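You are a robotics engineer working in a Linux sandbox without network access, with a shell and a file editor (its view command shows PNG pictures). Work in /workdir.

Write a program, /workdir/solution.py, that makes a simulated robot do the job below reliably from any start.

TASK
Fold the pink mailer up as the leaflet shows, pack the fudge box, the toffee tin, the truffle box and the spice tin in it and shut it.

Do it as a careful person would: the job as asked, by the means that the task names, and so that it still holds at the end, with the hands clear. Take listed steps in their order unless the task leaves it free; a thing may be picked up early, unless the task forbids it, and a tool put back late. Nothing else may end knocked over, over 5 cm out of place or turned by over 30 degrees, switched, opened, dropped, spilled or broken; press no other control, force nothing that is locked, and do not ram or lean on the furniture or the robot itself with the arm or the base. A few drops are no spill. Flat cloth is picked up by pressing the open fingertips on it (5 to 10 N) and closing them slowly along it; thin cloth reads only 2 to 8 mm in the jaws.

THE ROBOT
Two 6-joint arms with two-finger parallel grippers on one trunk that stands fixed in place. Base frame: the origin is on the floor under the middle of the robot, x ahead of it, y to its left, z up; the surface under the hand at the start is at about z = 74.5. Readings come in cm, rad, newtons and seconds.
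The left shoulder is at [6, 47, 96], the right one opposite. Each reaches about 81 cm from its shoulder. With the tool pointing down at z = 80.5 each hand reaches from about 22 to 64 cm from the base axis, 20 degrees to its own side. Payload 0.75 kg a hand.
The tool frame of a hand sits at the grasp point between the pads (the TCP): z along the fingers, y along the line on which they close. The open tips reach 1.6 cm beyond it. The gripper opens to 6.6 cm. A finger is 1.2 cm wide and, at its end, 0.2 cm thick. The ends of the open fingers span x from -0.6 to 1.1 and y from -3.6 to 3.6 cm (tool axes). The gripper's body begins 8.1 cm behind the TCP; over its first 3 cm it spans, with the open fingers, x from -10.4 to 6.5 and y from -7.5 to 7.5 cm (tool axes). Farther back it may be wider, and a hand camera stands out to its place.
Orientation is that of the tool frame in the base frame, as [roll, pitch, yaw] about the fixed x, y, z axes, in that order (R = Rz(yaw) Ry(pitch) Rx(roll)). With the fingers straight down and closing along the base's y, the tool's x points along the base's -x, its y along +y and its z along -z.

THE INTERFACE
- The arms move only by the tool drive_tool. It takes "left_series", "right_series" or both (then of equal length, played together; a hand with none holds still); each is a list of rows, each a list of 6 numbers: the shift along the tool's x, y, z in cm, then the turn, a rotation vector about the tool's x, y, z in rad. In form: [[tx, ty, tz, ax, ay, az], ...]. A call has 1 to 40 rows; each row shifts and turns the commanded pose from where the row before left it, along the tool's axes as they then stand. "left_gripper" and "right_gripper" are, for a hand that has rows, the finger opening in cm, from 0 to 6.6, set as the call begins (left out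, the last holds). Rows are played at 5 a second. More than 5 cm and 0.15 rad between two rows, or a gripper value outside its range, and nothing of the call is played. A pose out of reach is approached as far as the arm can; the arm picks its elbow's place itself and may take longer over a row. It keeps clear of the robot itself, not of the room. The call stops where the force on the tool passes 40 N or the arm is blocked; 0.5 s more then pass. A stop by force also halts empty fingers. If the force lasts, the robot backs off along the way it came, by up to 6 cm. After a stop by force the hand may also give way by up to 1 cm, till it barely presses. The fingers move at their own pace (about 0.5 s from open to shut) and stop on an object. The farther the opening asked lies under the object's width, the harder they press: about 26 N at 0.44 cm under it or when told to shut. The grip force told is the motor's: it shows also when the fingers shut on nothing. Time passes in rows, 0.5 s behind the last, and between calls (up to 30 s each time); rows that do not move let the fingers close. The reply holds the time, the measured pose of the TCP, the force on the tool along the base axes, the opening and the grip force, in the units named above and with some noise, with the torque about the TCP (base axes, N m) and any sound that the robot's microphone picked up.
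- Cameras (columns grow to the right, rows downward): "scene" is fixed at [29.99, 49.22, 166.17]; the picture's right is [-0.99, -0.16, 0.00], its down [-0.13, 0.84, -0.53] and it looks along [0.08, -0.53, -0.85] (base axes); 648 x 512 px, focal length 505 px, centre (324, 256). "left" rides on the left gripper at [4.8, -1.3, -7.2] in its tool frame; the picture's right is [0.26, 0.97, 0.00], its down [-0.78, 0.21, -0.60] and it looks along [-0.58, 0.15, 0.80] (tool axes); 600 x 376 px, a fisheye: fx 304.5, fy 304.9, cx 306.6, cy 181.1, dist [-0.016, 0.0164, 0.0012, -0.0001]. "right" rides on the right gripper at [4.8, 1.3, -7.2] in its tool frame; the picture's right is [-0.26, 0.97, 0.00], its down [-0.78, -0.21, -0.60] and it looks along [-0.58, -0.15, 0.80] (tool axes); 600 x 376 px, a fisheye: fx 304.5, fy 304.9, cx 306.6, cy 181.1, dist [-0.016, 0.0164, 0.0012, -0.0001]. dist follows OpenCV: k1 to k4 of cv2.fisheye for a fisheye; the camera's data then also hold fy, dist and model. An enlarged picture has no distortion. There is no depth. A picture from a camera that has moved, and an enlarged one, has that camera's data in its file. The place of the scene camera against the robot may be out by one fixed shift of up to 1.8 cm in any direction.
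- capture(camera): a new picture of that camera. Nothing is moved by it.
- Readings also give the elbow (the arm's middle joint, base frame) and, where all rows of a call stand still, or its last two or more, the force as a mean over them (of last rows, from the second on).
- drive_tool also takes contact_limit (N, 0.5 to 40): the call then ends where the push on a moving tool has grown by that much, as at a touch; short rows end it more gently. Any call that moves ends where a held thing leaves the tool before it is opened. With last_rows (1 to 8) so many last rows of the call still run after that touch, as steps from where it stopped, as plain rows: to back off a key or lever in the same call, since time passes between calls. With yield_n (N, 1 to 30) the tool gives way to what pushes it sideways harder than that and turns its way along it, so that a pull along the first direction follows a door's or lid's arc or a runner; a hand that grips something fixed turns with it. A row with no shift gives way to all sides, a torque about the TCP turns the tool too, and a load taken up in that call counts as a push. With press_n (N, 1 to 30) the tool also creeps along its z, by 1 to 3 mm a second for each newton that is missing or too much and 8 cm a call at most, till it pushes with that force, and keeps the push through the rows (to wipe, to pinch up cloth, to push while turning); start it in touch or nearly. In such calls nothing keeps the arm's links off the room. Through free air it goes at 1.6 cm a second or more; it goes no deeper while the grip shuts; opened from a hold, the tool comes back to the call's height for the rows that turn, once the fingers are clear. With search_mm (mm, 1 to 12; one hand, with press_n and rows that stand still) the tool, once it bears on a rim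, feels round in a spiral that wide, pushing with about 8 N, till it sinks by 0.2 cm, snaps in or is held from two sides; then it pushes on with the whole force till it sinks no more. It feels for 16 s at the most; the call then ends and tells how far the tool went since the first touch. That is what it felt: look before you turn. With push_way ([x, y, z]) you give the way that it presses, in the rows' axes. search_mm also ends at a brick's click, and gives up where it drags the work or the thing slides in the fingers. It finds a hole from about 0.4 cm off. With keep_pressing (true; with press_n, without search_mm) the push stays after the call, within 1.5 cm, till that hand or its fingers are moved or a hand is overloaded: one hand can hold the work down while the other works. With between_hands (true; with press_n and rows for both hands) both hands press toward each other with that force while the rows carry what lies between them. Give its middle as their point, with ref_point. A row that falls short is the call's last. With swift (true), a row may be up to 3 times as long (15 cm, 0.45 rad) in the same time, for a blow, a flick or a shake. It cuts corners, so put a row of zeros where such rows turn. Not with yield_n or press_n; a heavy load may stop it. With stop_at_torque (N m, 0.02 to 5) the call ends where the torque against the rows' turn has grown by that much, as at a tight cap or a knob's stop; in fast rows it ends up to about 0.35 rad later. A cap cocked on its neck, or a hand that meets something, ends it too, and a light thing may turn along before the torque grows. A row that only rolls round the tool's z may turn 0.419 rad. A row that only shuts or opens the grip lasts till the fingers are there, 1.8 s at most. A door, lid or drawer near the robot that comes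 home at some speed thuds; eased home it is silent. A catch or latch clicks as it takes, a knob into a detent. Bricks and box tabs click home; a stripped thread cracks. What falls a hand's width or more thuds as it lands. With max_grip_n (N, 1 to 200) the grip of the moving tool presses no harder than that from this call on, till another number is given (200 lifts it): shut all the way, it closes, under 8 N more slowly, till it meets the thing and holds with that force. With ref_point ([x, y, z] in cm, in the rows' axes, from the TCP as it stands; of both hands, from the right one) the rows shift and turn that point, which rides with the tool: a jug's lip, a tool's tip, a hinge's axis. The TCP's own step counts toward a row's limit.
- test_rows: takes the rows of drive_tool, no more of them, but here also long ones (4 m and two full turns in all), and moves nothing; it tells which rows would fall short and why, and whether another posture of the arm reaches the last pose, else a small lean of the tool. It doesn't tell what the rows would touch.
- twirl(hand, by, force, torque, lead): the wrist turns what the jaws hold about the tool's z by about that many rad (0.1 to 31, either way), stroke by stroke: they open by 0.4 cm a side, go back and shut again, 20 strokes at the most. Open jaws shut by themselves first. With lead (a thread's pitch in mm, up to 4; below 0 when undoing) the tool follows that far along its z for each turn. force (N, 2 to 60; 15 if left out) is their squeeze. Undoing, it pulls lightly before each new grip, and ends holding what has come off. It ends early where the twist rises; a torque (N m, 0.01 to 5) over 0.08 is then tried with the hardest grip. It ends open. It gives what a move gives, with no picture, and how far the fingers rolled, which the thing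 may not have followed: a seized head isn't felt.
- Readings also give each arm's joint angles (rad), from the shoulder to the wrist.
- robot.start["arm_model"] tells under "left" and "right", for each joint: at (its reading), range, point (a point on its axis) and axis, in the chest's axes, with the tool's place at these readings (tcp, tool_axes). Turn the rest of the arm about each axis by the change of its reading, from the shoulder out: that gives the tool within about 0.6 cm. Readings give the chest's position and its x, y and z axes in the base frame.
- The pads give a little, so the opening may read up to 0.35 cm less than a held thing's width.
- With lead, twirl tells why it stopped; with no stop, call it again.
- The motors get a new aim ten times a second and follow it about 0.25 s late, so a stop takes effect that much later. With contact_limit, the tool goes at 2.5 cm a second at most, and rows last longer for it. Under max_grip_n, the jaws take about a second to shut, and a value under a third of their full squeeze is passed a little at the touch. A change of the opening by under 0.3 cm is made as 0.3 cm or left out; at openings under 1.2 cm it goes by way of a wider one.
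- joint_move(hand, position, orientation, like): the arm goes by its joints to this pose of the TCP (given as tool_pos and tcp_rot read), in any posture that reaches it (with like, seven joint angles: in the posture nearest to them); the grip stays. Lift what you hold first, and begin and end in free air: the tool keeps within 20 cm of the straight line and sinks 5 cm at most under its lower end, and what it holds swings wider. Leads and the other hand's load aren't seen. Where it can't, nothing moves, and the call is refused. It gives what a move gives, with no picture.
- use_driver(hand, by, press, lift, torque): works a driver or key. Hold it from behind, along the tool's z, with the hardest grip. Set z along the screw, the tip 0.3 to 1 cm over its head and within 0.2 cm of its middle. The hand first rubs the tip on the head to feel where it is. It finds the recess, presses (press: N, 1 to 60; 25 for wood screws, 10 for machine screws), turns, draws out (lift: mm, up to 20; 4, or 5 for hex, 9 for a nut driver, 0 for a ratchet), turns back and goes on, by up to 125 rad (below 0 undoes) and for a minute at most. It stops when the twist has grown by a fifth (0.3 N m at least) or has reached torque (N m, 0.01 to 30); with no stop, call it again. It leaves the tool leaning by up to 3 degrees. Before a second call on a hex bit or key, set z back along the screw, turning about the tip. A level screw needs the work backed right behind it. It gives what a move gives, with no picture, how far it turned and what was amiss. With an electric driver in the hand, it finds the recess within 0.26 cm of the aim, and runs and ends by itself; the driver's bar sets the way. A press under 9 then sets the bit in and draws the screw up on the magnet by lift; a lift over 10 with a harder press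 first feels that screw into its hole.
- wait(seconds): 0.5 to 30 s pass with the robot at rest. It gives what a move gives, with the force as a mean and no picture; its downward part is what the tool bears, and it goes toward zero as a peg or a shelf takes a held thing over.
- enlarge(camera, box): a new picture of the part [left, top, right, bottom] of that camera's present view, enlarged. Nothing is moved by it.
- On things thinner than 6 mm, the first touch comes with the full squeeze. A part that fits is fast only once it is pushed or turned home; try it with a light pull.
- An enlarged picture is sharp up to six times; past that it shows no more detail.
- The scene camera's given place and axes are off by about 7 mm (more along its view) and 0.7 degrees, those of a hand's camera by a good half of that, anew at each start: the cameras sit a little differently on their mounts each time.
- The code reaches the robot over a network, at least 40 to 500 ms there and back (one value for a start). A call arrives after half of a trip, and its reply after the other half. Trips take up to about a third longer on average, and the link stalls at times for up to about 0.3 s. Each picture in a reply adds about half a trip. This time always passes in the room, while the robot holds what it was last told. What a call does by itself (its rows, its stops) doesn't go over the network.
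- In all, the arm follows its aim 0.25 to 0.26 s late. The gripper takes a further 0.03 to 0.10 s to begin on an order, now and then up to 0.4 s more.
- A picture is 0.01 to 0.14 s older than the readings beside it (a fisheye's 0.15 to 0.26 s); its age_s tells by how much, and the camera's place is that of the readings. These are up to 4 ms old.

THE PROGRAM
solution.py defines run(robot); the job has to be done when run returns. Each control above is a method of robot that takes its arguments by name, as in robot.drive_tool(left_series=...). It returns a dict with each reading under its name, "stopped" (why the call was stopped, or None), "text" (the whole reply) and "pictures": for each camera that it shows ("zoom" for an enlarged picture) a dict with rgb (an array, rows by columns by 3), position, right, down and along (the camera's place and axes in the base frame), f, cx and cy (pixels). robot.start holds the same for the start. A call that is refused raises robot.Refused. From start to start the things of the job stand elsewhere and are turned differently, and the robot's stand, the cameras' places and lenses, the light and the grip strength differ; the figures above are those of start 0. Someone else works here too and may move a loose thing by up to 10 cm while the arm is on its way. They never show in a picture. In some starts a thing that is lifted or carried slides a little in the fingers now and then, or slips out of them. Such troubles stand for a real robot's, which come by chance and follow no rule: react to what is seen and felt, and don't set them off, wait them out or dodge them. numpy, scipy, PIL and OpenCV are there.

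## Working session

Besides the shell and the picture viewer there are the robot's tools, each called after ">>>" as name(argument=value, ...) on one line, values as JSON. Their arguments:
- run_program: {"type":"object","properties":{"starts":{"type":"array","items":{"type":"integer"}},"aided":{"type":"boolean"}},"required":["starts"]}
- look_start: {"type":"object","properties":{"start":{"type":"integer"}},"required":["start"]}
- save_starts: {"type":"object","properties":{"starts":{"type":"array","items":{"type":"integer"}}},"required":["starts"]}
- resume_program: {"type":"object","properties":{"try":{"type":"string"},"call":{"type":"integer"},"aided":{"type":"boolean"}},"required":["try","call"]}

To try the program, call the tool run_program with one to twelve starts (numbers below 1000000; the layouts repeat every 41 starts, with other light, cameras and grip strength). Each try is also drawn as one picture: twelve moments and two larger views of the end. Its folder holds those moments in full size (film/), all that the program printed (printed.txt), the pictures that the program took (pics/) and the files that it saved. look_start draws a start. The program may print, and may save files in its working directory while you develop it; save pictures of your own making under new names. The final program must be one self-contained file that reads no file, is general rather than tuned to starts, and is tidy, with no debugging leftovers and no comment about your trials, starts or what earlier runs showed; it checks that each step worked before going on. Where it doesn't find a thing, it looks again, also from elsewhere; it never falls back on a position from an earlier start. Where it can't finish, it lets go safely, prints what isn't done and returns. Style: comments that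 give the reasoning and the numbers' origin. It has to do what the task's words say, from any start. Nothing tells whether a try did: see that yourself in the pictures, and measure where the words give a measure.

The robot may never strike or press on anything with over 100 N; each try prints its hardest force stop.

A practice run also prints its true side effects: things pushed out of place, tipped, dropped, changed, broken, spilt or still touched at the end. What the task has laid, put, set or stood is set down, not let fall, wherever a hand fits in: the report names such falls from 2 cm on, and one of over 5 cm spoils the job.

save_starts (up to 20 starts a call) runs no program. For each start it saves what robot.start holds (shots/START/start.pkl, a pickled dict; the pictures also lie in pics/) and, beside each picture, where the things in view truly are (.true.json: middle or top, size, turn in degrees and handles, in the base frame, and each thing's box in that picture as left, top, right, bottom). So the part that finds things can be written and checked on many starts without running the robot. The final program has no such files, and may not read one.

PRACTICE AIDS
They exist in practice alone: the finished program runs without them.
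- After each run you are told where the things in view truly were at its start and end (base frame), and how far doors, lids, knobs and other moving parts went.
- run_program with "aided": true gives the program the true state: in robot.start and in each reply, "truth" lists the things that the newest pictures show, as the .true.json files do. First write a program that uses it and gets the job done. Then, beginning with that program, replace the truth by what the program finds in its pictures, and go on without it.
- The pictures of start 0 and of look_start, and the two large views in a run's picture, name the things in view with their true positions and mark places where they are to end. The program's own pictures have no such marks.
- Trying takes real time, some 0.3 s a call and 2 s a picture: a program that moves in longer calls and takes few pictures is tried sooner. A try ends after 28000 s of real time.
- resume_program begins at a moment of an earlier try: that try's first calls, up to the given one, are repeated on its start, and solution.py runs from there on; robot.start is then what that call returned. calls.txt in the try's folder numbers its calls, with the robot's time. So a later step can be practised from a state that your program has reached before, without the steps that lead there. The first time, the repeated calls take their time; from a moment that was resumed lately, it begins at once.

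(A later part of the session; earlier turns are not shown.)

```bash
cd /workdir; cat dev/job.py
```

```text
from arm import *
def leans(s,tilts,azs,rolls): return np.array([lean(s,t,a,r) for r in rolls for t in tilts for a in azs])
def scoop(out,tilt,along,flip):
    """open hand whose outer finger stands lowest; out is the level direction to that finger"""
    out=unit(out); e=np.cross(Z,out); return rot(out,-along)@rot(e,tilt)@np.c_[-flip*np.cross(out,Z),flip*out,-Z]
BOX=np.array([[np.min(PANELS[n][3],0),np.max(PANELS[n][3],0)] for n in NAMES])
def card_gap(P,ang):
    """distance of points (mailer frame) from the nearest panel"""
    F=frames(ang); d=np.full(P.shape[:-1],99.)
    for n,(lo,hi) in zip(NAMES,BOX):
        R,t=F[n]; q=(P-t)@R; e=np.maximum(np.maximum(lo-q[...,:2],q[...,:2]-hi),0)
        if n[1:]=='WG': e[...,0]=np.maximum(e[...,0],.7*(np.abs(q[...,1])-q[...,0]+2.5))
        d=np.minimum(d,np.sqrt((e**2).sum(-1)+(q[...,2]-T/2)**2)-T/2)
    return d
def ball_gap(A,ra,B,rb):
    """A: (n, a, 3) against B: (b, 3)"""
    c=B.mean(0); A=(A-c).astype(np.float32); B=(B-c).astype(np.float32)
    d=np.sqrt(np.maximum((A**2).sum(-1)[...,None]+(B**2).sum(-1)-2*A@B.T,0)); return ((d-rb).min(-1)-ra).min(-1)
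def point(n,ang,P): R,t=frames(ang)[n]; return R@np.array(P,float)+t
class Job(Dev):
    held=None; split=[]
    def rate(s,h,P,Rs,ts,g,angs,bare=4.,sink=0):
        """P (n,k,3) tip points, Rs (n,k,3,3), ts (n,k,3); returns the room (cm) of each of the n ways, and its balls"""
        a=s.A[h]; R=s.M@Rs; Q=a.ik(s.O+P@s.M.T-np.einsum('nkij,nkj->nki',R,ts),R); n,k=Q.shape[:2]
        m=np.minimum(np.minimum(Q-LOW,HIGH-Q).min((1,2)),Q[...,2].min(1)-BEND-.15)
        if k>1: m=np.where(np.abs(np.diff(Q,axis=1)).max((1,2))<1.2,m,-1)
        B,r=arm_balls(a.s,Q.reshape(-1,6),g); B=B.reshape(n,k,len(r),3)+a.dp
        own=np.r_[hand_balls(a.s,g)[:,:3],np.full((6,3),99)]; near=(np.linalg.norm(own-ts[:,:,None],axis=3)<bare)*9.
        L=(B-s.O)@s.M
        card=np.min([(card_gap(L[:,min(i,k-1)],{**s.ang,**ang})-r+near[:,min(i,k-1)]).min(1) for i,ang in enumerate(angs)],0)
        fixed=(np.minimum(B[...,2]-74.5+(np.abs(own[:,2])<6)*9,np.hypot(np.maximum(B[...,0]-18.3,0),np.maximum(B[...,2]-81.4-sink,0)))-r).min((1,2))
        return np.c_[card+.8,fixed+.3,12*m],B.reshape(n,-1,3),np.tile(r,k)
    def plan(s,h,P,Rs,ts,g,angs,spots=None,bare=4.,cost=0,also=[],sink=0):
        """the way of holding the working hand, and the other hand's place, that leave the most room"""
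        Rs=np.asarray(Rs); Rs=Rs if Rs.ndim==4 else Rs[:,None]; n,k=len(Rs),np.shape(P)[-2]; o=OTHER[h]; b=s.A[o]
        P,Rs,ts=np.broadcast_to(P,(n,k,3)),np.broadcast_to(Rs,(n,k,3,3)),np.broadcast_to(ts,(n,k,3))
        parts,B,r=s.rate(h,P,Rs,ts,g,angs,bare,sink); room=parts.min(1); cost=np.broadcast_to(cost,n); soft=lambda d:-np.exp(-d/1.2)
        if spots is None: i=np.argmax(soft(parts).sum(1)-cost); print('  plan',i,parts[i]); return i,None
        H=[(p,t,az,ro) for p in spots for t,az in [(0,90)]+[(t,az) for t in(13,25,33,40) for az in range(10,200,30)] for ro in(0,-45,45,-90,90)]
        Hp=np.array([x[0] for x in H],float); HR=np.array([lean(b.s,*x[1:]) for x in H])
        hp,HB,hr=s.rate(o,Hp[:,None],HR[:,None],np.broadcast_to(tip(),(len(H),1,3)),0,list(angs)+also,2.2,2)
        hs=soft(hp).sum(1)-np.array([x[1] for x in H])*.002-np.repeat(np.arange(len(spots)),len(H)//len(spots))*.06
        if s.held and s.held[0]==o:
            hs+=.25*((np.abs(Hp-s.held[1]).max(1)<1e-6)&(np.abs(HR-s.held[2]).max((1,2))<1e-6))
        keep=np.flatnonzero(hp.min(1)>0); best=(-1e9,)
        for i in np.argsort(cost-soft(parts).sum(1))[:8]:
            d=ball_gap(HB[keep],hr,B[i],r)-.7; score=soft(parts[i]).sum()-cost[i]+hs[keep]+soft(d); j=score.argmax()
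            if score[j]>best[0]: best=(score[j],i,keep[j],d[j])
        _,i,j,d=best; print('  plan',i,parts[i],'hold',H[j],hp[j],f'{d:.1f}')
        return i,(Hp[j],HR[j])
    def clear(s,h):
        """the hand goes up and to its own side"""
        a=s.A[h]
        if s.held and s.held[0]==h: s.rise(h); s.held=None
        s.travel(h,(np.array([33,a.s*27,92.]),DOWN))
    def hold(s,h,spot,F=20):
        if s.held and s.held[0]==h and np.allclose(s.held[1],spot[0]) and np.allclose(s.held[2],spot[1]): return
        if s.held: s.rise(s.held[0]); s.held=None
        a,o=s.A[h],s.A[OTHER[h]]; q=a.ik(*s.at(spot[0]+1.5*Z,spot[1],tip()))
        if s.gaps(h,q,0,cKDTree([[0,0,0]]))[0]<s.gaps(h,q,0,cKDTree([[0,0,0]]),False)[0]-.01 or o.pose()[0][1]*o.s<8: s.clear(o.name)
        s.press({h:spot},F); s.held=(h,*spot)
    def follow(s,h,P,Rs,t,step=1.5,grip=None,**kw):
        k=len(P); Rs=np.broadcast_to(Rs,(k,3,3)); t=np.broadcast_to(t,(k,3))
        return s.stroke(h,[s.at(p,R,x) for p,R,x in zip(P,Rs,t)],step,grip,**kw)
    def lift(s,h,edges,out,span,spots,angs,height):
        """raises a flat panel by its edge"""
        a=s.A[h]; out=np.array(out,float); G=6.6
        ways=[(np.array(E,float),al,f,tl,y) for E in edges for f in(1,-1) for al in(-10,10,-16,16) for tl,y in((13,10),)]
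        Rs=np.array([rot(Z,y*np.sign(al))@scoop(out,tl,al,f) for _,al,f,tl,y in ways])
        corner=lambda i,g:tip(ways[i][2],g)-.5*np.sign(Rs[i][2,0])*X
        P=np.array([[E+out*.9+Z*3,E+out*.9,E-out*1.6+Z*height] for E,*_ in ways]); ts=np.array([[corner(i,g) for g in(G,G,3.6)] for i in range(len(ways))])
        i,spot=s.plan(h,P,Rs,ts,G,[{},{},angs],spots,cost=[abs(w[1])*.01+(w[3]<13)*.06+(w[4]>12)*.03 for w in ways],bare=7.2,sink=1.3); E,al,f=ways[i][:3]; R=Rs[i]; t=ts[i,0]; print('  lift',ways[i])
        s.hold(OTHER[h],spot); s.edge(h,E,out,span,R,f,height)
    def edge(s,h,E,out,span,R,f,height,N=4.5,shift=1.1,quiet=False):
        a=s.A[h]; corner=lambda g:tip(f,g)-.5*np.sign(np.round(R[2,0],2))*X; t=corner(6.6)
        s.travel(h,s.at(E+out*.9+Z*3,R,t),6.6); s.follow(h,[E+out*.7+.7*Z],R,t,1); band=(a.qc-a.q)[1]
        tell=lambda tag:s.peek(f'{tag} {a.open}',h,corner(a.open))
        at=lambda q:(lambda p,Q:s.M.T@(p+Q@t))(*a.pose(q)); J=np.array([at(a.q+1e-4*e)-at(a.q) for e in np.eye(6)])*1e4; e=np.eye(6)
        s.play({h:a.qc+np.outer(np.linspace(.25,1,4),e[1])*(s.where(h,t)[2]+.9)/-J[1,2]},raw=True)
        p,Q=a.pose(); q=a.ik(p-s.M@out*shift,Q); s.play({h:np.array([(q+a.q)/2,q])+e[1]*(band+.010)},{h:1.6},raw=True,hold=3,max_grip_n=N)
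        lag=a.qc-a.q; lag[1]=band+.007; s.play({h:(a.q+lag)[None]},raw=True,hold=0); tell('in'); lag=a.qc-a.q; lag[1]=-.025
        p,Q=a.pose(); arc=[a.ik(p+s.M@(Z*z-out*(span-np.sqrt(span**2-z*z))),Q) for z in np.linspace(0,height,int(height/.35)+1)]
        Q=np.array([a.q+lag+e[1]*.015]+[q+lag for q in arc])
        for q in np.split(Q,s.split): s.play({h:q},raw=True,hold=0); tell('up')
        p,Q=a.pose(); s.play({h:a.line([(p+s.M@(out*1.5+Z*1.5),Q)],1)},{h:6.6},max_grip_n=200,hold=0)
        if not quiet: tell('off')
    def peek(s,tag,h,t,w=70):
        a=s.A[h]; c=s.robot.start.get('pictures',{}).get(h) or pickle.load(open('/workdir/shots/5/start.pkl','rb'))['pictures'][h]
        c=dict(c,position=np.array([4.8,-1.3*a.s,-7.2]),right=[.26*a.s,.97,0],down=[-.78,.21*a.s,-.6],along=[-.58,.15*a.s,.8]); x,y=project(c,t)[0]
        s.truth=s.robot.enlarge(camera=h,box=[int(max(0,x-1.4*w)),int(max(0,y-w)),int(min(600,x+1.4*w)),int(min(376,y+w))]).get('truth'); O,M=s.O,s.M; s.absorb(); s.O,s.M=O,M; seen={short(t['name']) for t in s.truth or []}
        print(tag,((a.q-a.qc)*1e3).astype(int),s.where(h,t),a.F.round(),' '.join(f"{k}={v:.{s.digits}f}{'' if k in seen else '?'}" for k,v in s.ang.items() if abs(v)>10**-s.digits*1.5))
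    def raise_lid(b,h):
        a=b.A[h]; s=a.s; n='LR'[s<0]+'WG'; g=2.4; spots=[(0,-3*s,.3),(3,-3*s,.3),(3,-7*s,.3),(-3.5,-7*s,.3)]
        b.lift(h,[(17.6,13.05*s,0)],(0,s,0),4.9,[(17.6,-s*v,.3) for v in(-3,0,3,6)]+[(14,-3*s,.3)],{n:40},3.2)
        B=(15,30,45,60); W=lambda x:point(n,{'BW':x,n:45},(18,10.3*s,.15))
        P=np.array([(18,15.5*s,3),(18,14.6*s,.4),(18,11.6*s,.35),W(0)]+[W(x) for x in B]); t=np.array([tip(s,g)]*3+[tip()]*5)
        angs=[{},{},{n:20},{n:45}]+[{'BW':x,n:45} for x in B]
        Rs=np.array([[rot(Y,-x)@lean(s,45,90,0)@rot(Y,y) for x in(0,0,0,0)+B] for y in(0,-10,10)])
        i,spot=b.plan(h,P,Rs,t,g,angs,spots,bare=6,cost=[0,.2,.2]); R=Rs[i]
        b.hold(OTHER[h],spot); b.travel(h,b.at(P[0],R[0],t[0]),g)
        b.follow(h,P[1:4],R[1:4],t[1:4],.8); b.peek('under',h,tip())
        b.play({h:a.qd[None]},{h:0}); b.peek(f'pinch {a.open}',h,tip())
        b.follow(h,P[4:],R[4:],t[4:],1.5); b.peek('up',h,tip())
        b.follow(h,P[[6,5]],R[[6,5]],t[4],1.5); b.play({h:a.qd[None]},{h:4}); p,Q=a.pose(); b.stroke(h,[(p-6*Q[:,2],Q)],2); b.look('off',P=(12,0,4),rad=9)
    def sweep_lid(b,h):
        a=b.A[h]; s=a.s; t=tip(s,6.6); lid=b.ang['LID']; B=(8,20,35,55,75,90,103)
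        L=lambda x,l,w,v=6.2:point('LID',{'BW':x,'LID':l},(22.5,v*s,w))
        P=np.array([(23,11*s,3.5),(23,10*s,.45),(22.7,6.6*s,.45)]+[L(x,lid+min(x,9),-1.1) for x in B]); angs=[{}]*3+[{'BW':x,'LID':lid+min(x,14)} for x in B]
        Rs=np.array([[rot(Z,s*y)@rot(Y,-min(k*x+lid*(x>0),top))@lean(s,min(45+x,62),90,0) for x in(0,0,0)+B] for y in(0,10,20) for k,top in((.6,58),(.5,45))])
        i,spot=b.plan(h,P,Rs,t,6.6,angs,[b.held[1],(-3.5,-7*s,.3),(3,-12*s,.3),(2,-17.5*s,.3)],bare=7,cost=np.arange(6)*.05); R=Rs[i]
        b.hold(OTHER[h],spot); b.travel(h,b.at(P[0],R[0],t),6.6); b.follow(h,P[1:3],R[1],t,.9); b.look('under',h,t,P=(14,0,2),rad=6)
        b.follow(h,P[3:],R[3:],t,2.5); b.look('up',h,t,P=(6,0,4),rad=6)
        b.follow(h,[L(75,lid,-1.5),L(45,lid,-3),L(45,lid,-3,18)],R[[-3,-4,-4]],t,2.5); b.look('off',P=(7,0,3),rad=4)
    def settle(b,goal):
        if b.held: b.rise(b.held[0]); b.held=None
        for h in SIDES: b.clear(h)
        spots={h:(np.array([1,17.5*s,.3]),b.M.T@DOWN) for h,s in SIDES.items()}; b.press(spots,10); t=tip(); Q={}
        w=turn_vec(b.M.T)[2]; d=goal-b.O; k=int(max(np.linalg.norm(d)/.8,abs(w)/.04))+2
        for h,a in b.A.items():
            p,R=a.pose(); Q[h]=np.array([loaded(a.s,a.ik(b.O+f*d+spin(2,f*w)@(p-b.O),spin(2,f*w)@R)[None],-10*Z+3*unit(d),t)[0] for f in np.linspace(0,1,k)])
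        b.play(Q); b.rise(*SIDES); b.look('settled',P=(7,0,3),rad=6)
    def front_wall(b,h):
        a=b.A[h]; s=a.s; n='LR'[s<0]+'FE'; g=5; spots=[(1,-3*s,.3),(3,-3*s,.3),(3,-7*s,.3),(-3.5,-7*s,.3)]
        if b.ang[n]<15: b.lift(h,[(-8.3,14.23*s,0)],(0,s,0),5.23,spots,{n:40},3.2)
        B=(15,30,46); W=lambda x:point(n,{'FW':x,n:47},(-8.6,11.5*s,.15))
        P=np.array([(-8.6,18.5*s,2.5),(-8.6,17.6*s,.55),(-8.6,12.6*s,.55),W(0)]+[W(x) for x in B]); t=np.array([tip(s,g)]*3+[tip()]*4)
        angs=[{},{},{n:20},{n:45}]+[{'FW':x,n:45} for x in B]
        ys=(0,-10,10,-20,20,-30,30); Rs=np.array([[rot(Y,x)@lean(s,43,90,0)@rot(Y,y)@rot(Z,f) for x in(0,0,0,0)+B] for f in(0,) for y in ys])
        i,spot=b.plan(h,P,Rs,t,g,angs,[b.held[1]]+spots,bare=6,cost=np.abs(ys)*.01); R=Rs[i]
        b.hold(OTHER[h],spot); b.travel(h,b.at(P[0],R[0],t[0]),g)
        b.follow(h,P[1:3],R[1:3],t[1:3],1.); b.peek('under',h,t[0])
        b.follow(h,P[3:4],R[3:4],t[3:4],.7,grip=0); b.peek(f'pinch {a.open}',h,tip())
        b.follow(h,P[4:],R[4:],t[4:],1.); b.peek('up',h,tip())
        b.follow(h,P[[5]],R[[5]],t[4],1.5); b.play({h:a.qd[None]},{h:3}); p,Q=a.pose(); b.stroke(h,[(p-6*Q[:,2],Q)],2); b.look('off',P=(-8,8*s,2),rad=6)
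    def over_front(b,h,top=147):
        a=b.A[h]; s=a.s; fw=b.ang['FW']; assert fw>10; g=6.6; v=4.5*s
        edge=lambda x:point('FW',{'FW':x},(-11.48,v,0)); d=min(1.7,edge(fw)[2]-.4); low=lambda x:edge(x)+d*np.array([.22,0,-.97])+.25*X
        K=[x for x in(fw,)+tuple(range(25,140,12))+(top,) if x==fw or x>fw+5]
        P=[low(fw)+[-1.3,0,2],low(fw)-1.2*X]+[low(x) if x<77 else point('FW',{'FW':x},(-9.9,v,0)) for x in K]
        angs=[{},{}]+[{'FW':x} for x in K]
        ways=[(f,al,tl) for f in(1,-1) for al in(0,-10,10,-20,20,-30,30) for tl in(13,7)]
        Rs=np.array([[scoop(-X,tl,al,f)]*len(P) for f,al,tl in ways]); ts=np.array([[tip(f,g)]*len(P) for f,al,tl in ways])
        i,spot=b.plan(h,np.array(P),Rs,ts,g,angs,[(3,-3*s,.3),(3,-7*s,.3)],bare=7.2,cost=[.1*(w[2]<10) for w in ways]); R=Rs[i,0]; t=ts[i,0]; print(ways[i])
        b.hold(OTHER[h],spot); b.travel(h,b.at(P[0],R,t),g)
        for j in range(1,len(P),3):
            b.follow(h,P[j:j+3],R,t,1.,hold=0); b.peek(angs[j:j+3][-1],h,t)
        b.follow(h,[point('FW',{'FW':x},(-9.9,v,-.8)) for x in(120,95,70)]+[(-9.5,v,8)],R,t,2); b.peek('off',h,t); b.robot.wait(seconds=3); b.look('later',P=(-6,0,3),rad=5)
    def push(b,h,P,Rs,angs,spots,g=0,ts=tip(),step=1.5,peeks=(),names=None,**kw):
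        P=np.array(P,float); i,spot=b.plan(h,P,Rs,ts,g,angs,spots,**kw); R=np.broadcast_to(np.asarray(Rs)[i],(len(P),3,3)); t=np.broadcast_to(ts,(len(Rs),len(P),3))[i]
        if names: print('  way',names[i])
        if spot: b.hold(OTHER[h],spot)
        assert not b.r['stopped']; b.travel(h,b.at(P[0],R[0],t[0]),g); j=1
        for k in list(peeks)+[len(P)-1]:
            assert b.follow(h,P[j:k+1],R[j:k+1],t[j:k+1],step); j=k+1
            b.ang.update({n:float(x) for n,x in angs[k].items()}); b.look(f'{k} {[int(x) for x in angs[k].values()]}',h,t[k],P=P[k]*[1,.7,.7],rad=8,keep=k<len(P)-1)
    def over_back(b,h):
        s=b.A[h].s; bw,lid=b.ang['BW'],b.ang['LID']
        K=[(bw,lid,21.5,16,-4.5,62),(bw,lid,21.5,5.5,-4,62),(bw+4,lid+3,21,5.5,-.5,62),(55,22,21,5.5,-.5,62),(70,24,21,5.5,-.5,62),(85,24,21,5.5,-.5,62),(100,22,21,5.5,-.5,62),
           (115,20,19,3,-.3,40),(130,15,16,3,-.3,40),(145,5,12,3,-.3,40),(160,0,10.3,3,-.3,40),(172,0,10.3,3,-.3,40)]+[(x,0,10.3,5.5,-.3,40) for x in(150,125,100,80,68)]+[(68,0,10.3,20,-3,45)]
        P=[point('LID',{'BW':x,'LID':l},(u,v*s,w)) for x,l,u,v,w,_ in K]; angs=[{'BW':min(max(x,85*(i>11)),145),'LID':l if i<10 else lid} for i,(x,l,*_) in enumerate(K)]
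        ways=[(az,az2,ro) for az in(90,100,110) for az2 in(100,115,130) for ro in(0,)]
        Rs=[[lean(s,k[5],az if k[5]>50 else az2,ro) for k in K] for az,az2,ro in ways]
        b.push(h,P,Rs,angs,[(2,-17.5*s,.3),(0,-13*s,.3)],step=2,peeks=(6,9,10,11),names=ways,bare=6)
    def fold_ear(b,h,e,top=165):
        s=b.A[h].s; n='LR'[s<0]+e; d=1 if e=='BE' else -1; e0=b.ang[n]
        K=[(e0,3.2,8,-2),(e0,3.2,4,-1.6)]+[(x,np.interp(x,[20,100],[3,1.7]),np.interp(x,[60,110],[3.8,4.3]),-.2) for x in np.linspace(e0+5,top,9)]+[(x,2,4.3,-.2) for x in(130,100,70)]+[(60,4,8,-1.5)]
        P=[point(n,{**b.ang,n:x},(d*(5.65+r),s*(9+l),w)) for x,r,l,w in K]; angs=[{n:max(k[0],85*(i>10))} for i,k in enumerate(K)]
        ways=[(tl,az,az2,ro) for tl in(52,40,30) for az in(90,105) for az2 in(90,70,50) for ro in(0,90,-90)]
        Rs=[[lean(s,tl,90+d*(np.interp(k[0],[30,150],[az,az2])-90),ro) for k in K] for tl,az,az2,ro in ways]
        b.push(h,P,Rs,angs,[(0,-3*s,.3),(0,-7*s,.3),(2,-13*s,.3)],step=1.2,peeks=(6,10),names=ways,bare=4)
    def side_up(b,h):
        s=b.A[h].s; n='LR'[s<0]
        b.lift(h,[(0,21.35*s,0)],(0,s,0),9,[(0,-3*s,.3),(0,0,.3),(0,3*s,.3)],{n+'OW':20,n+'WT':10,n+'IW':10},5.)
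        b.look('side',P=(0,12*s,2),rad=7)
    def grab_front(b,h,F=12):
        a=b.A[h]; s=a.s; v=4.5*s; top=point('FW',b.ang,(-11.5,v,0)); u=min(top[0]+2,-5.65)
        ways=[(tl,ro) for tl in(15,25,35) for ro in(90,-90)]; Rs=np.array([lean(s,tl,90,ro) for tl,ro in ways])
        P=np.array([[np.array([u,v,1.6])-R[:,2]*6,(u,v,1.6),(-5.65,v,1.6)] for R in Rs])
        i,_=b.plan(h,P,Rs,tip(),6.6,[{},{},{}],bare=9,cost=[abs(w[0]-25)*.02 for w in ways]); print(ways[i]); R=Rs[i]
        if b.held: b.rise(b.held[0]); b.held=None
        b.travel(h,b.at(P[i,0],R,tip()),6.6); b.follow(h,P[i,1:2],R,tip(),1.5); b.follow(h,P[i,2:],R,tip(),.6,grip=0,hold=3)
        b.ang['FW']=90; b.look(f'pinch {a.open}',h,tip(),P=(-4,0,3),rad=8)
        b.play({h:loaded(s,a.q[None],-F*Z,tip())}); b.look(f'pressed {a.open}',h,tip(),P=(-4,0,3),rad=8)
    def roll(b,h,g=5.4):
        a=b.A[h]; s=a.s; n='LR'[s<0]
        K=np.array([(24,2.5,40),(23.5,.6,40),(20.5,.6,40),(19,1.6,40),(17.5,4,40),(15,7,40),(12,8.6,40),
           (10,9,40),(7.5,8.6,38),(5.6,7.2,32),(5.2,5.6,22),(5.6,4,12),(6.1,2.8,3),(8.95-g/2,2,0)])
        P=np.c_[0*K[:,0],K[:,0]*s,K[:,1]]; R=np.array([lean(s,x) for x in K[:,2]]); t=np.array([tip()]*7+[tip(-s,g)]*7)
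        tell=lambda k:b.look(f'{k} {a.open}',h,t[k],P=(0,9*s,4),rad=7,keep=True)
        b.travel(h,b.at(P[0],R[0],t[0]),0); j=1
        for k in(4,6,8,9,10,11,13):
            assert b.follow(h,P[j:k+1],R[j:k+1],t[j:k+1],1.,grip=g if j>6 else None); j=k+1; tell(k)
        b.play({h:a.qd[None]},{h:0},hold=4); tell(k)
        b.play({h:a.qd[None]},{h:4},hold=2); tell(k); b.rise(h,by=8); b.look('off',P=(0,9*s,4),rad=7)
    def thread(b,h,P,Rs,ts,gs,angs,bare=4.,cost=0,stiff=3.,sink=0):
        """for each way point one of the n ways, so that the hand keeps room and turns little"""
        a=b.A[h]; n,k=np.shape(Rs)[:2]; P,ts,gs=np.broadcast_to(P,(n,k,3)),np.broadcast_to(ts,(n,k,3)),np.broadcast_to(gs,k); Rs=np.asarray(Rs)
        parts=np.array([b.rate(h,P[:,j:j+1],Rs[:,j:j+1],ts[:,j:j+1],gs[j],angs[j:j+1],bare,sink)[0] for j in range(k)]); C=np.exp(-parts/1.2).sum(2)+cost
        R=b.M@Rs; Q=a.ik(b.O+P@b.M.T-np.einsum('nkij,nkj->nki',R,ts),R); best=C[0]; back=[]
        for j in range(1,k):
            D=best[:,None]+stiff*((Q[:,None,j-1]-Q[None,:,j])**2).sum(2); back.append(D.argmin(0)); best=D.min(0)+C[j]
        I=[best.argmin()]
        for B in back[::-1]: I.insert(0,B[I[0]])
        J=np.arange(k); print('  thread',parts[J,I].min(0)); return I,P[I,J],Rs[I,J],ts[I,J]
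    def turn(b,h,y):
        """pinches the front wall, turns the mailer round and backs it against the robot's plate"""
        a=b.A[h]; s=a.s; v=-4*s; top=point('FW',b.ang,(-11.5,v,0)); u=min(top[0]+2,-5.65); P=np.array([-5.65,v,1.8]); best=(-9,)
        yaw=np.degrees(turn_vec(b.M)[2]); f=np.linspace(0,1,31)
        for d in(180,-180):
          for ro in(90,-90):
            for tl in(0,10,20):
                R=lean(-s,tl,90,ro); F=[(b.O+x*(np.array([b.O[0],y,74.5])-b.O),rot(Z,yaw+x*(d-yaw))) for x in f]
                F+=[(np.array([x,y,74.5]),F[-1][1]) for x in np.arange(23.15,b.O[0],.8)[::-1]]
                Q=np.array([a.ik(O+M@(P-R@tip()),M@R) for O,M in F]); m=margin(Q); print(d,ro,tl,round(m,2),end='; ')
                if min(m,.25)+tl*.005>best[0]: best=(min(m,.25)+tl*.005,R,Q,F[-1],(d,ro,tl))
        _,R,Q,F,way=best; print(way)
        b.travel(h,b.at(np.array([u,v,1.8])-6*R[:,2],R,tip()),6.6); b.follow(h,[(u,v,1.8)],R,tip(),1.5); b.follow(h,[P],R,tip(),.6,grip=0,hold=3); b.ang['FW']=90
        b.look(f'pinch {a.open}',h,tip(),P=(-4,0,3),rad=10)
        b.play({h:Q[:31]}); b.O=np.array([b.O[0],y,74.5]); b.look(f'turned {a.open}',h,tip(),P=(0,0,3),rad=14)
        b.play({h:Q[31:]}); b.O,b.M=F; b.ang['BW']=90; b.look(f'backed {a.open}',h,tip(),P=(0,0,3),rad=12)
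        for k in range(2): b.play({h:loaded(s,a.q[None],-10*X-4*Z,tip())},hold=2)
        b.look(f'pressed {a.open}',h,tip(),P=(0,0,3),rad=12)
    def die(b,h,s):
        a=b.A[h]; n='LR'[s<0]
        K=np.array([(16,6,42,6.6),(12.6,3,42,6.6),(9.5,4.2,40,6.6),(9.5,4.2,24,5.6),(9.55,3.6,12,4.4),(9.6,2.6,4,3.2),(9.6,2.4,0,1.4)])
        C=[(50,32,60)]*2+[(90,32,60),(90,40,60),(90,57,73),(90,75,80),(90,88,88)]; angs=[{n+'OW':c[0],n+'WT':c[1],n+'IW':c[2]} for c in C]
        ways=[(f,al,u) for f in(0,180) for al in range(0,41,5) for u in(-.5,)]
        P=np.array([np.c_[0*K[:,0]+u,K[:,0]*s,K[:,1]] for f,al,u in ways]); Rs=np.array([[rot(X,-s*x)@rot(Y,-al)@DOWN@rot(Z,f) for x in K[:,2]] for f,al,u in ways])
        ts=np.array([[tip(s if f==0 else -s,x) for x in K[:,3]] for f,al,u in ways])
        I,P,R,t=b.thread(h,P,Rs,ts,K[:,3],angs,bare=9.5); print([ways[i][:2] for i in I])
        tell=lambda k:b.look(f'{k} {a.open}',h,t[k],P=(0,9*s,4),rad=7,keep=True)
        b.travel(h,b.at(P[0],R[0],t[0]),6.6); j=1
        for k in(2,3,4,5,6):
            assert b.follow(h,P[j:k+1],R[j:k+1],t[j:k+1],1.,grip=K[k,3]); j=k+1; tell(k)
        b.play({h:a.qd[None]},{h:0},hold=4); tell(k)
        b.play({h:a.qd[None]},{h:4},hold=2); tell(k); p,Q=a.pose(); b.stroke(h,[(p-8*Q[:,2],Q)],2); b.look('off',P=(0,9*s,4),rad=7)
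```

>>> resume_program(try="065_start5", call=174, aided=true)

```text
start 5: the program crashed; ended at 335 s after 21 calls; force stops 1, the hardest at 40 N; side effects: gift front is still touched; gift back is still touched; gift right back ear is still touched; gift left side is still touched; picture: runs/069_start5/film.png
truly, at the start (base frame, cm): pink mailer middle [33.4, -2.4, 74.6], turned -93.0 degrees; fudge box middle [41.5, 40.4, 76.3], turned 143.0 degrees; pink mailer inside top [33.8, -2.4, 74.8], turned -93.0 degrees; toffee tin middle [35.6, 33.6, 76.3], turned 132.0 degrees; truffle box middle [34.4, -45.9, 76.3], turned 6.0 degrees; spice tin middle [34.0, -36.9, 76.3], turned -5.0 degrees; pink mailer left outer wall middle [34.2, 9.8, 74.6], turned to -0.0 degrees (shut 90.0, open 0.0); pink mailer left wall top middle [34.4, 13.1, 74.6], turned to 0.0 degrees (shut 90.0, open 0.0); pink mailer left inner wall middle [34.6, 16.2, 74.6], turned to 0.0 degrees (shut 90.0, open 0.0); pink mailer left front ear middle [25.7, 9.6, 74.6], turned to -0.0 degrees (shut 90.0, open 0.0); pink mailer left back ear middle [42.5, 8.6, 74.6], turned to 0.0 degrees (shut 90.0, open 0.0); pink mailer right inner wall middle [32.3, -21.0, 74.6], turned to 0.0 degrees (shut 90.0, open 0.0); pink mailer right wall top middle [32.5, -17.8, 74.6], turned to 0.0 degrees (shut 90.0, open 0.0); pink mailer front wall middle [24.9, -1.9, 74.6], turned to 0.0 degrees (shut 90.0, open 0.0); pink mailer back wall middle [42.0, -2.9, 74.6], turned to -0.0 degrees (shut 90.0, open 0.0); pink mailer right outer wall middle [32.7, -14.6, 74.6], turned to -0.0 degrees (shut 90.0, open 0.0)
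truly, at the end (base frame, cm): pink mailer middle [23.5, 0.5, 74.8], turned 91.0 degrees; fudge box middle [41.5, 40.4, 76.3], turned 143.0 degrees; toffee tin middle [35.6, 33.6, 76.3], turned 132.0 degrees; truffle box middle [34.4, -45.9, 76.3], turned 6.0 degrees; spice tin middle [34.0, -36.9, 76.3], turned -5.0 degrees; pink mailer left inner wall middle [23.9, -9.7, 82.4], turned to 75.7 degrees (shut 90.0, open 0.0); pink mailer left wall top middle [23.9, -11.7, 80.2], turned to 1.7 degrees (shut 90.0, open 0.0); pink mailer left front ear middle [26.9, -8.5, 77.4], turned to 87.9 degrees (shut 90.0, open 0.0); pink mailer front wall middle [29.2, 0.6, 77.5], turned to 90.7 degrees (shut 90.0, open 0.0); pink mailer left outer wall middle [23.8, -10.2, 77.4], turned to 62.3 degrees (shut 90.0, open 0.0); pink mailer right front ear middle [28.9, 12.1, 77.4], turned to 0.5 degrees (shut 90.0, open 0.0); pink mailer left lid wing middle [19.1, -9.9, 86.2], turned to 6.6 degrees (shut 90.0, open 0.0); pink mailer right outer wall middle [23.2, 12.7, 74.8], turned to 0.7 degrees (shut 90.0, open 0.0); pink mailer back wall middle [17.8, 0.3, 77.8], turned to 87.8 degrees (shut 90.0, open 0.0); pink mailer right wall top middle [23.1, 16.0, 74.8], turned to -0.2 degrees (shut 90.0, open 0.0); pink mailer lid middle [18.6, 0.4, 86.1], turned to 9.1 degrees (shut 90.0, open 0.0)
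truly, parts that move: pink mailer left outer wall turns from 90 (shut) to 0 (open) degrees: -0 at the start, -0 to 74 on the way, 62.3 at the end; pink mailer left wall top turns from 90 (shut) to 0 (open) degrees: 0 at the start, -19 to 32.4 on the way, 1.7 at the end; pink mailer left inner wall turns from 90 (shut) to 0 (open) degrees: 0 at the start, 0 to 100.8 on the way, 75.7 at the end; pink mailer left front ear turns from 90 (shut) to 0 (open) degrees: -0 at the start, -0 to 88.8 on the way, 87.9 at the end; pink mailer left back ear turns from 90 (shut) to 0 (open) degrees: 0 at the start, 0 to 88.4 on the way, 87 at the end; pink mailer right inner wall turns from 90 (shut) to 0 (open) degrees: 0 at the start, 0 to 0.2 on the way, 0.2 at the end; pink mailer right wall top turns from 90 (shut) to 0 (open) degrees: 0 at the start, -0.2 to 0 on the way, -0.2 at the end; pink mailer front wall turns from 90 (shut) to 0 (open) degrees: 0 at the start, 0 to 92.4 on the way, 90.7 at the end
begin 297.4 [[36.5, -3.0, 74.6] yaw -10 tilt 0] FW=88 BW=74? LID=12? LOW=50 LWT=32 LIW=60 LBE=83 LFE=85 LWG=19 RBE=-6?
moved 301.9 [[37.5, -3.1, 74.6] yaw -9 tilt 0] FW=57 BW=74? LID=9 LOW=50 LWT=32 LIW=60 LBE=83 LFE=82 LWG=19 RBE=-6?
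180 90 0 -1; 180 90 10 -1; 180 90 20 -1; 180 -90 0 -0.15; 180 -90 10 -0.15; 180 -90 20 -0.15; -180 90 0 0.12; -180 90 10 -0.15; -180 90 20 -0.15; -180 -90 0 -1; -180 -90 10 -1; -180 -90 20 -1; (-180, 90, 0)
pinch 0.2 312.8 [-5.52 -3.91  1.69] [-12.  24.   5.] [[37.5, -3.5, 74.6] yaw -13 tilt 0] FW=87 BW=74 LID=10 LOW=49 LWT=32? LIW=60? LBE=83? LFE=84 LWG=19? RBE=-6
turned 0.2 320.2 [-5.76 -4.9   1.61] [-15.  18.   3.] [[37.1, -0.5, 74.7] yaw 177 tilt 0] FW=90 BW=70 LID=10? LOW=47 LWT=32? LIW=60? LBE=83 LFE=86 LWG=19? RBE=-6
backed 0.2 325.0 [-5.89 -4.98  1.44] [ 12. -13.  -3.] [[23.6, -0.3, 74.6] yaw 179 tilt 0] FW=91 BW=87 LID=10 LOW=47? LWT=32? LIW=60? LBE=83? LFE=87 LWG=19? RBE=-5
pressed 0.2 327.8 [-5.91 -5.04  1.41] [ 17. -17.   3.] [[23.1, -0.3, 74.7] yaw 180 tilt 0] FW=91 BW=90 LID=6 LOW=47? LWT=32? LIW=60? LBE=83? LFE=87 LWG=19?
  thread [1.48 5.03 5.97]
[(180, 40), (180, 40), (180, 40), (180, 40), (180, 35), (180, 30), (180, 30)]
2 6.61 333.3 [-0.26 10.73  3.91] [-13. -25.   9.] [[23.1, 0.0, 74.7] yaw 180 tilt 0] FW=92 BW=90 LID=6? LOW=74 LWT=-12 LIW=75 LBE=88 LFE=89
   NOTE 335.3 ['stopped in row 4 (right hand): the force on the tool passed its limit at 40 N (the readings are from after the stop) (hand on the other arm); the commanded pose is now the measured one']
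Traceback (most recent call last):
  File "solution.py", line 7, in run
    b.turn('left',0); b.die('right',1)
                      ~~~~~^^^^^^^^^^^
  File "/workdir/dev/job.py", line 234, in die
    assert b.follow(h,P[j:k+1],R[j:k+1],t[j:k+1],1.,grip=K[k,3]); j=k+1; tell(k)
           ~~~~~~~~^^^^^^^^^^^^^^^^^^^^^^^^^^^^^^^^^^^^^^^^^^^^^
AssertionError
```

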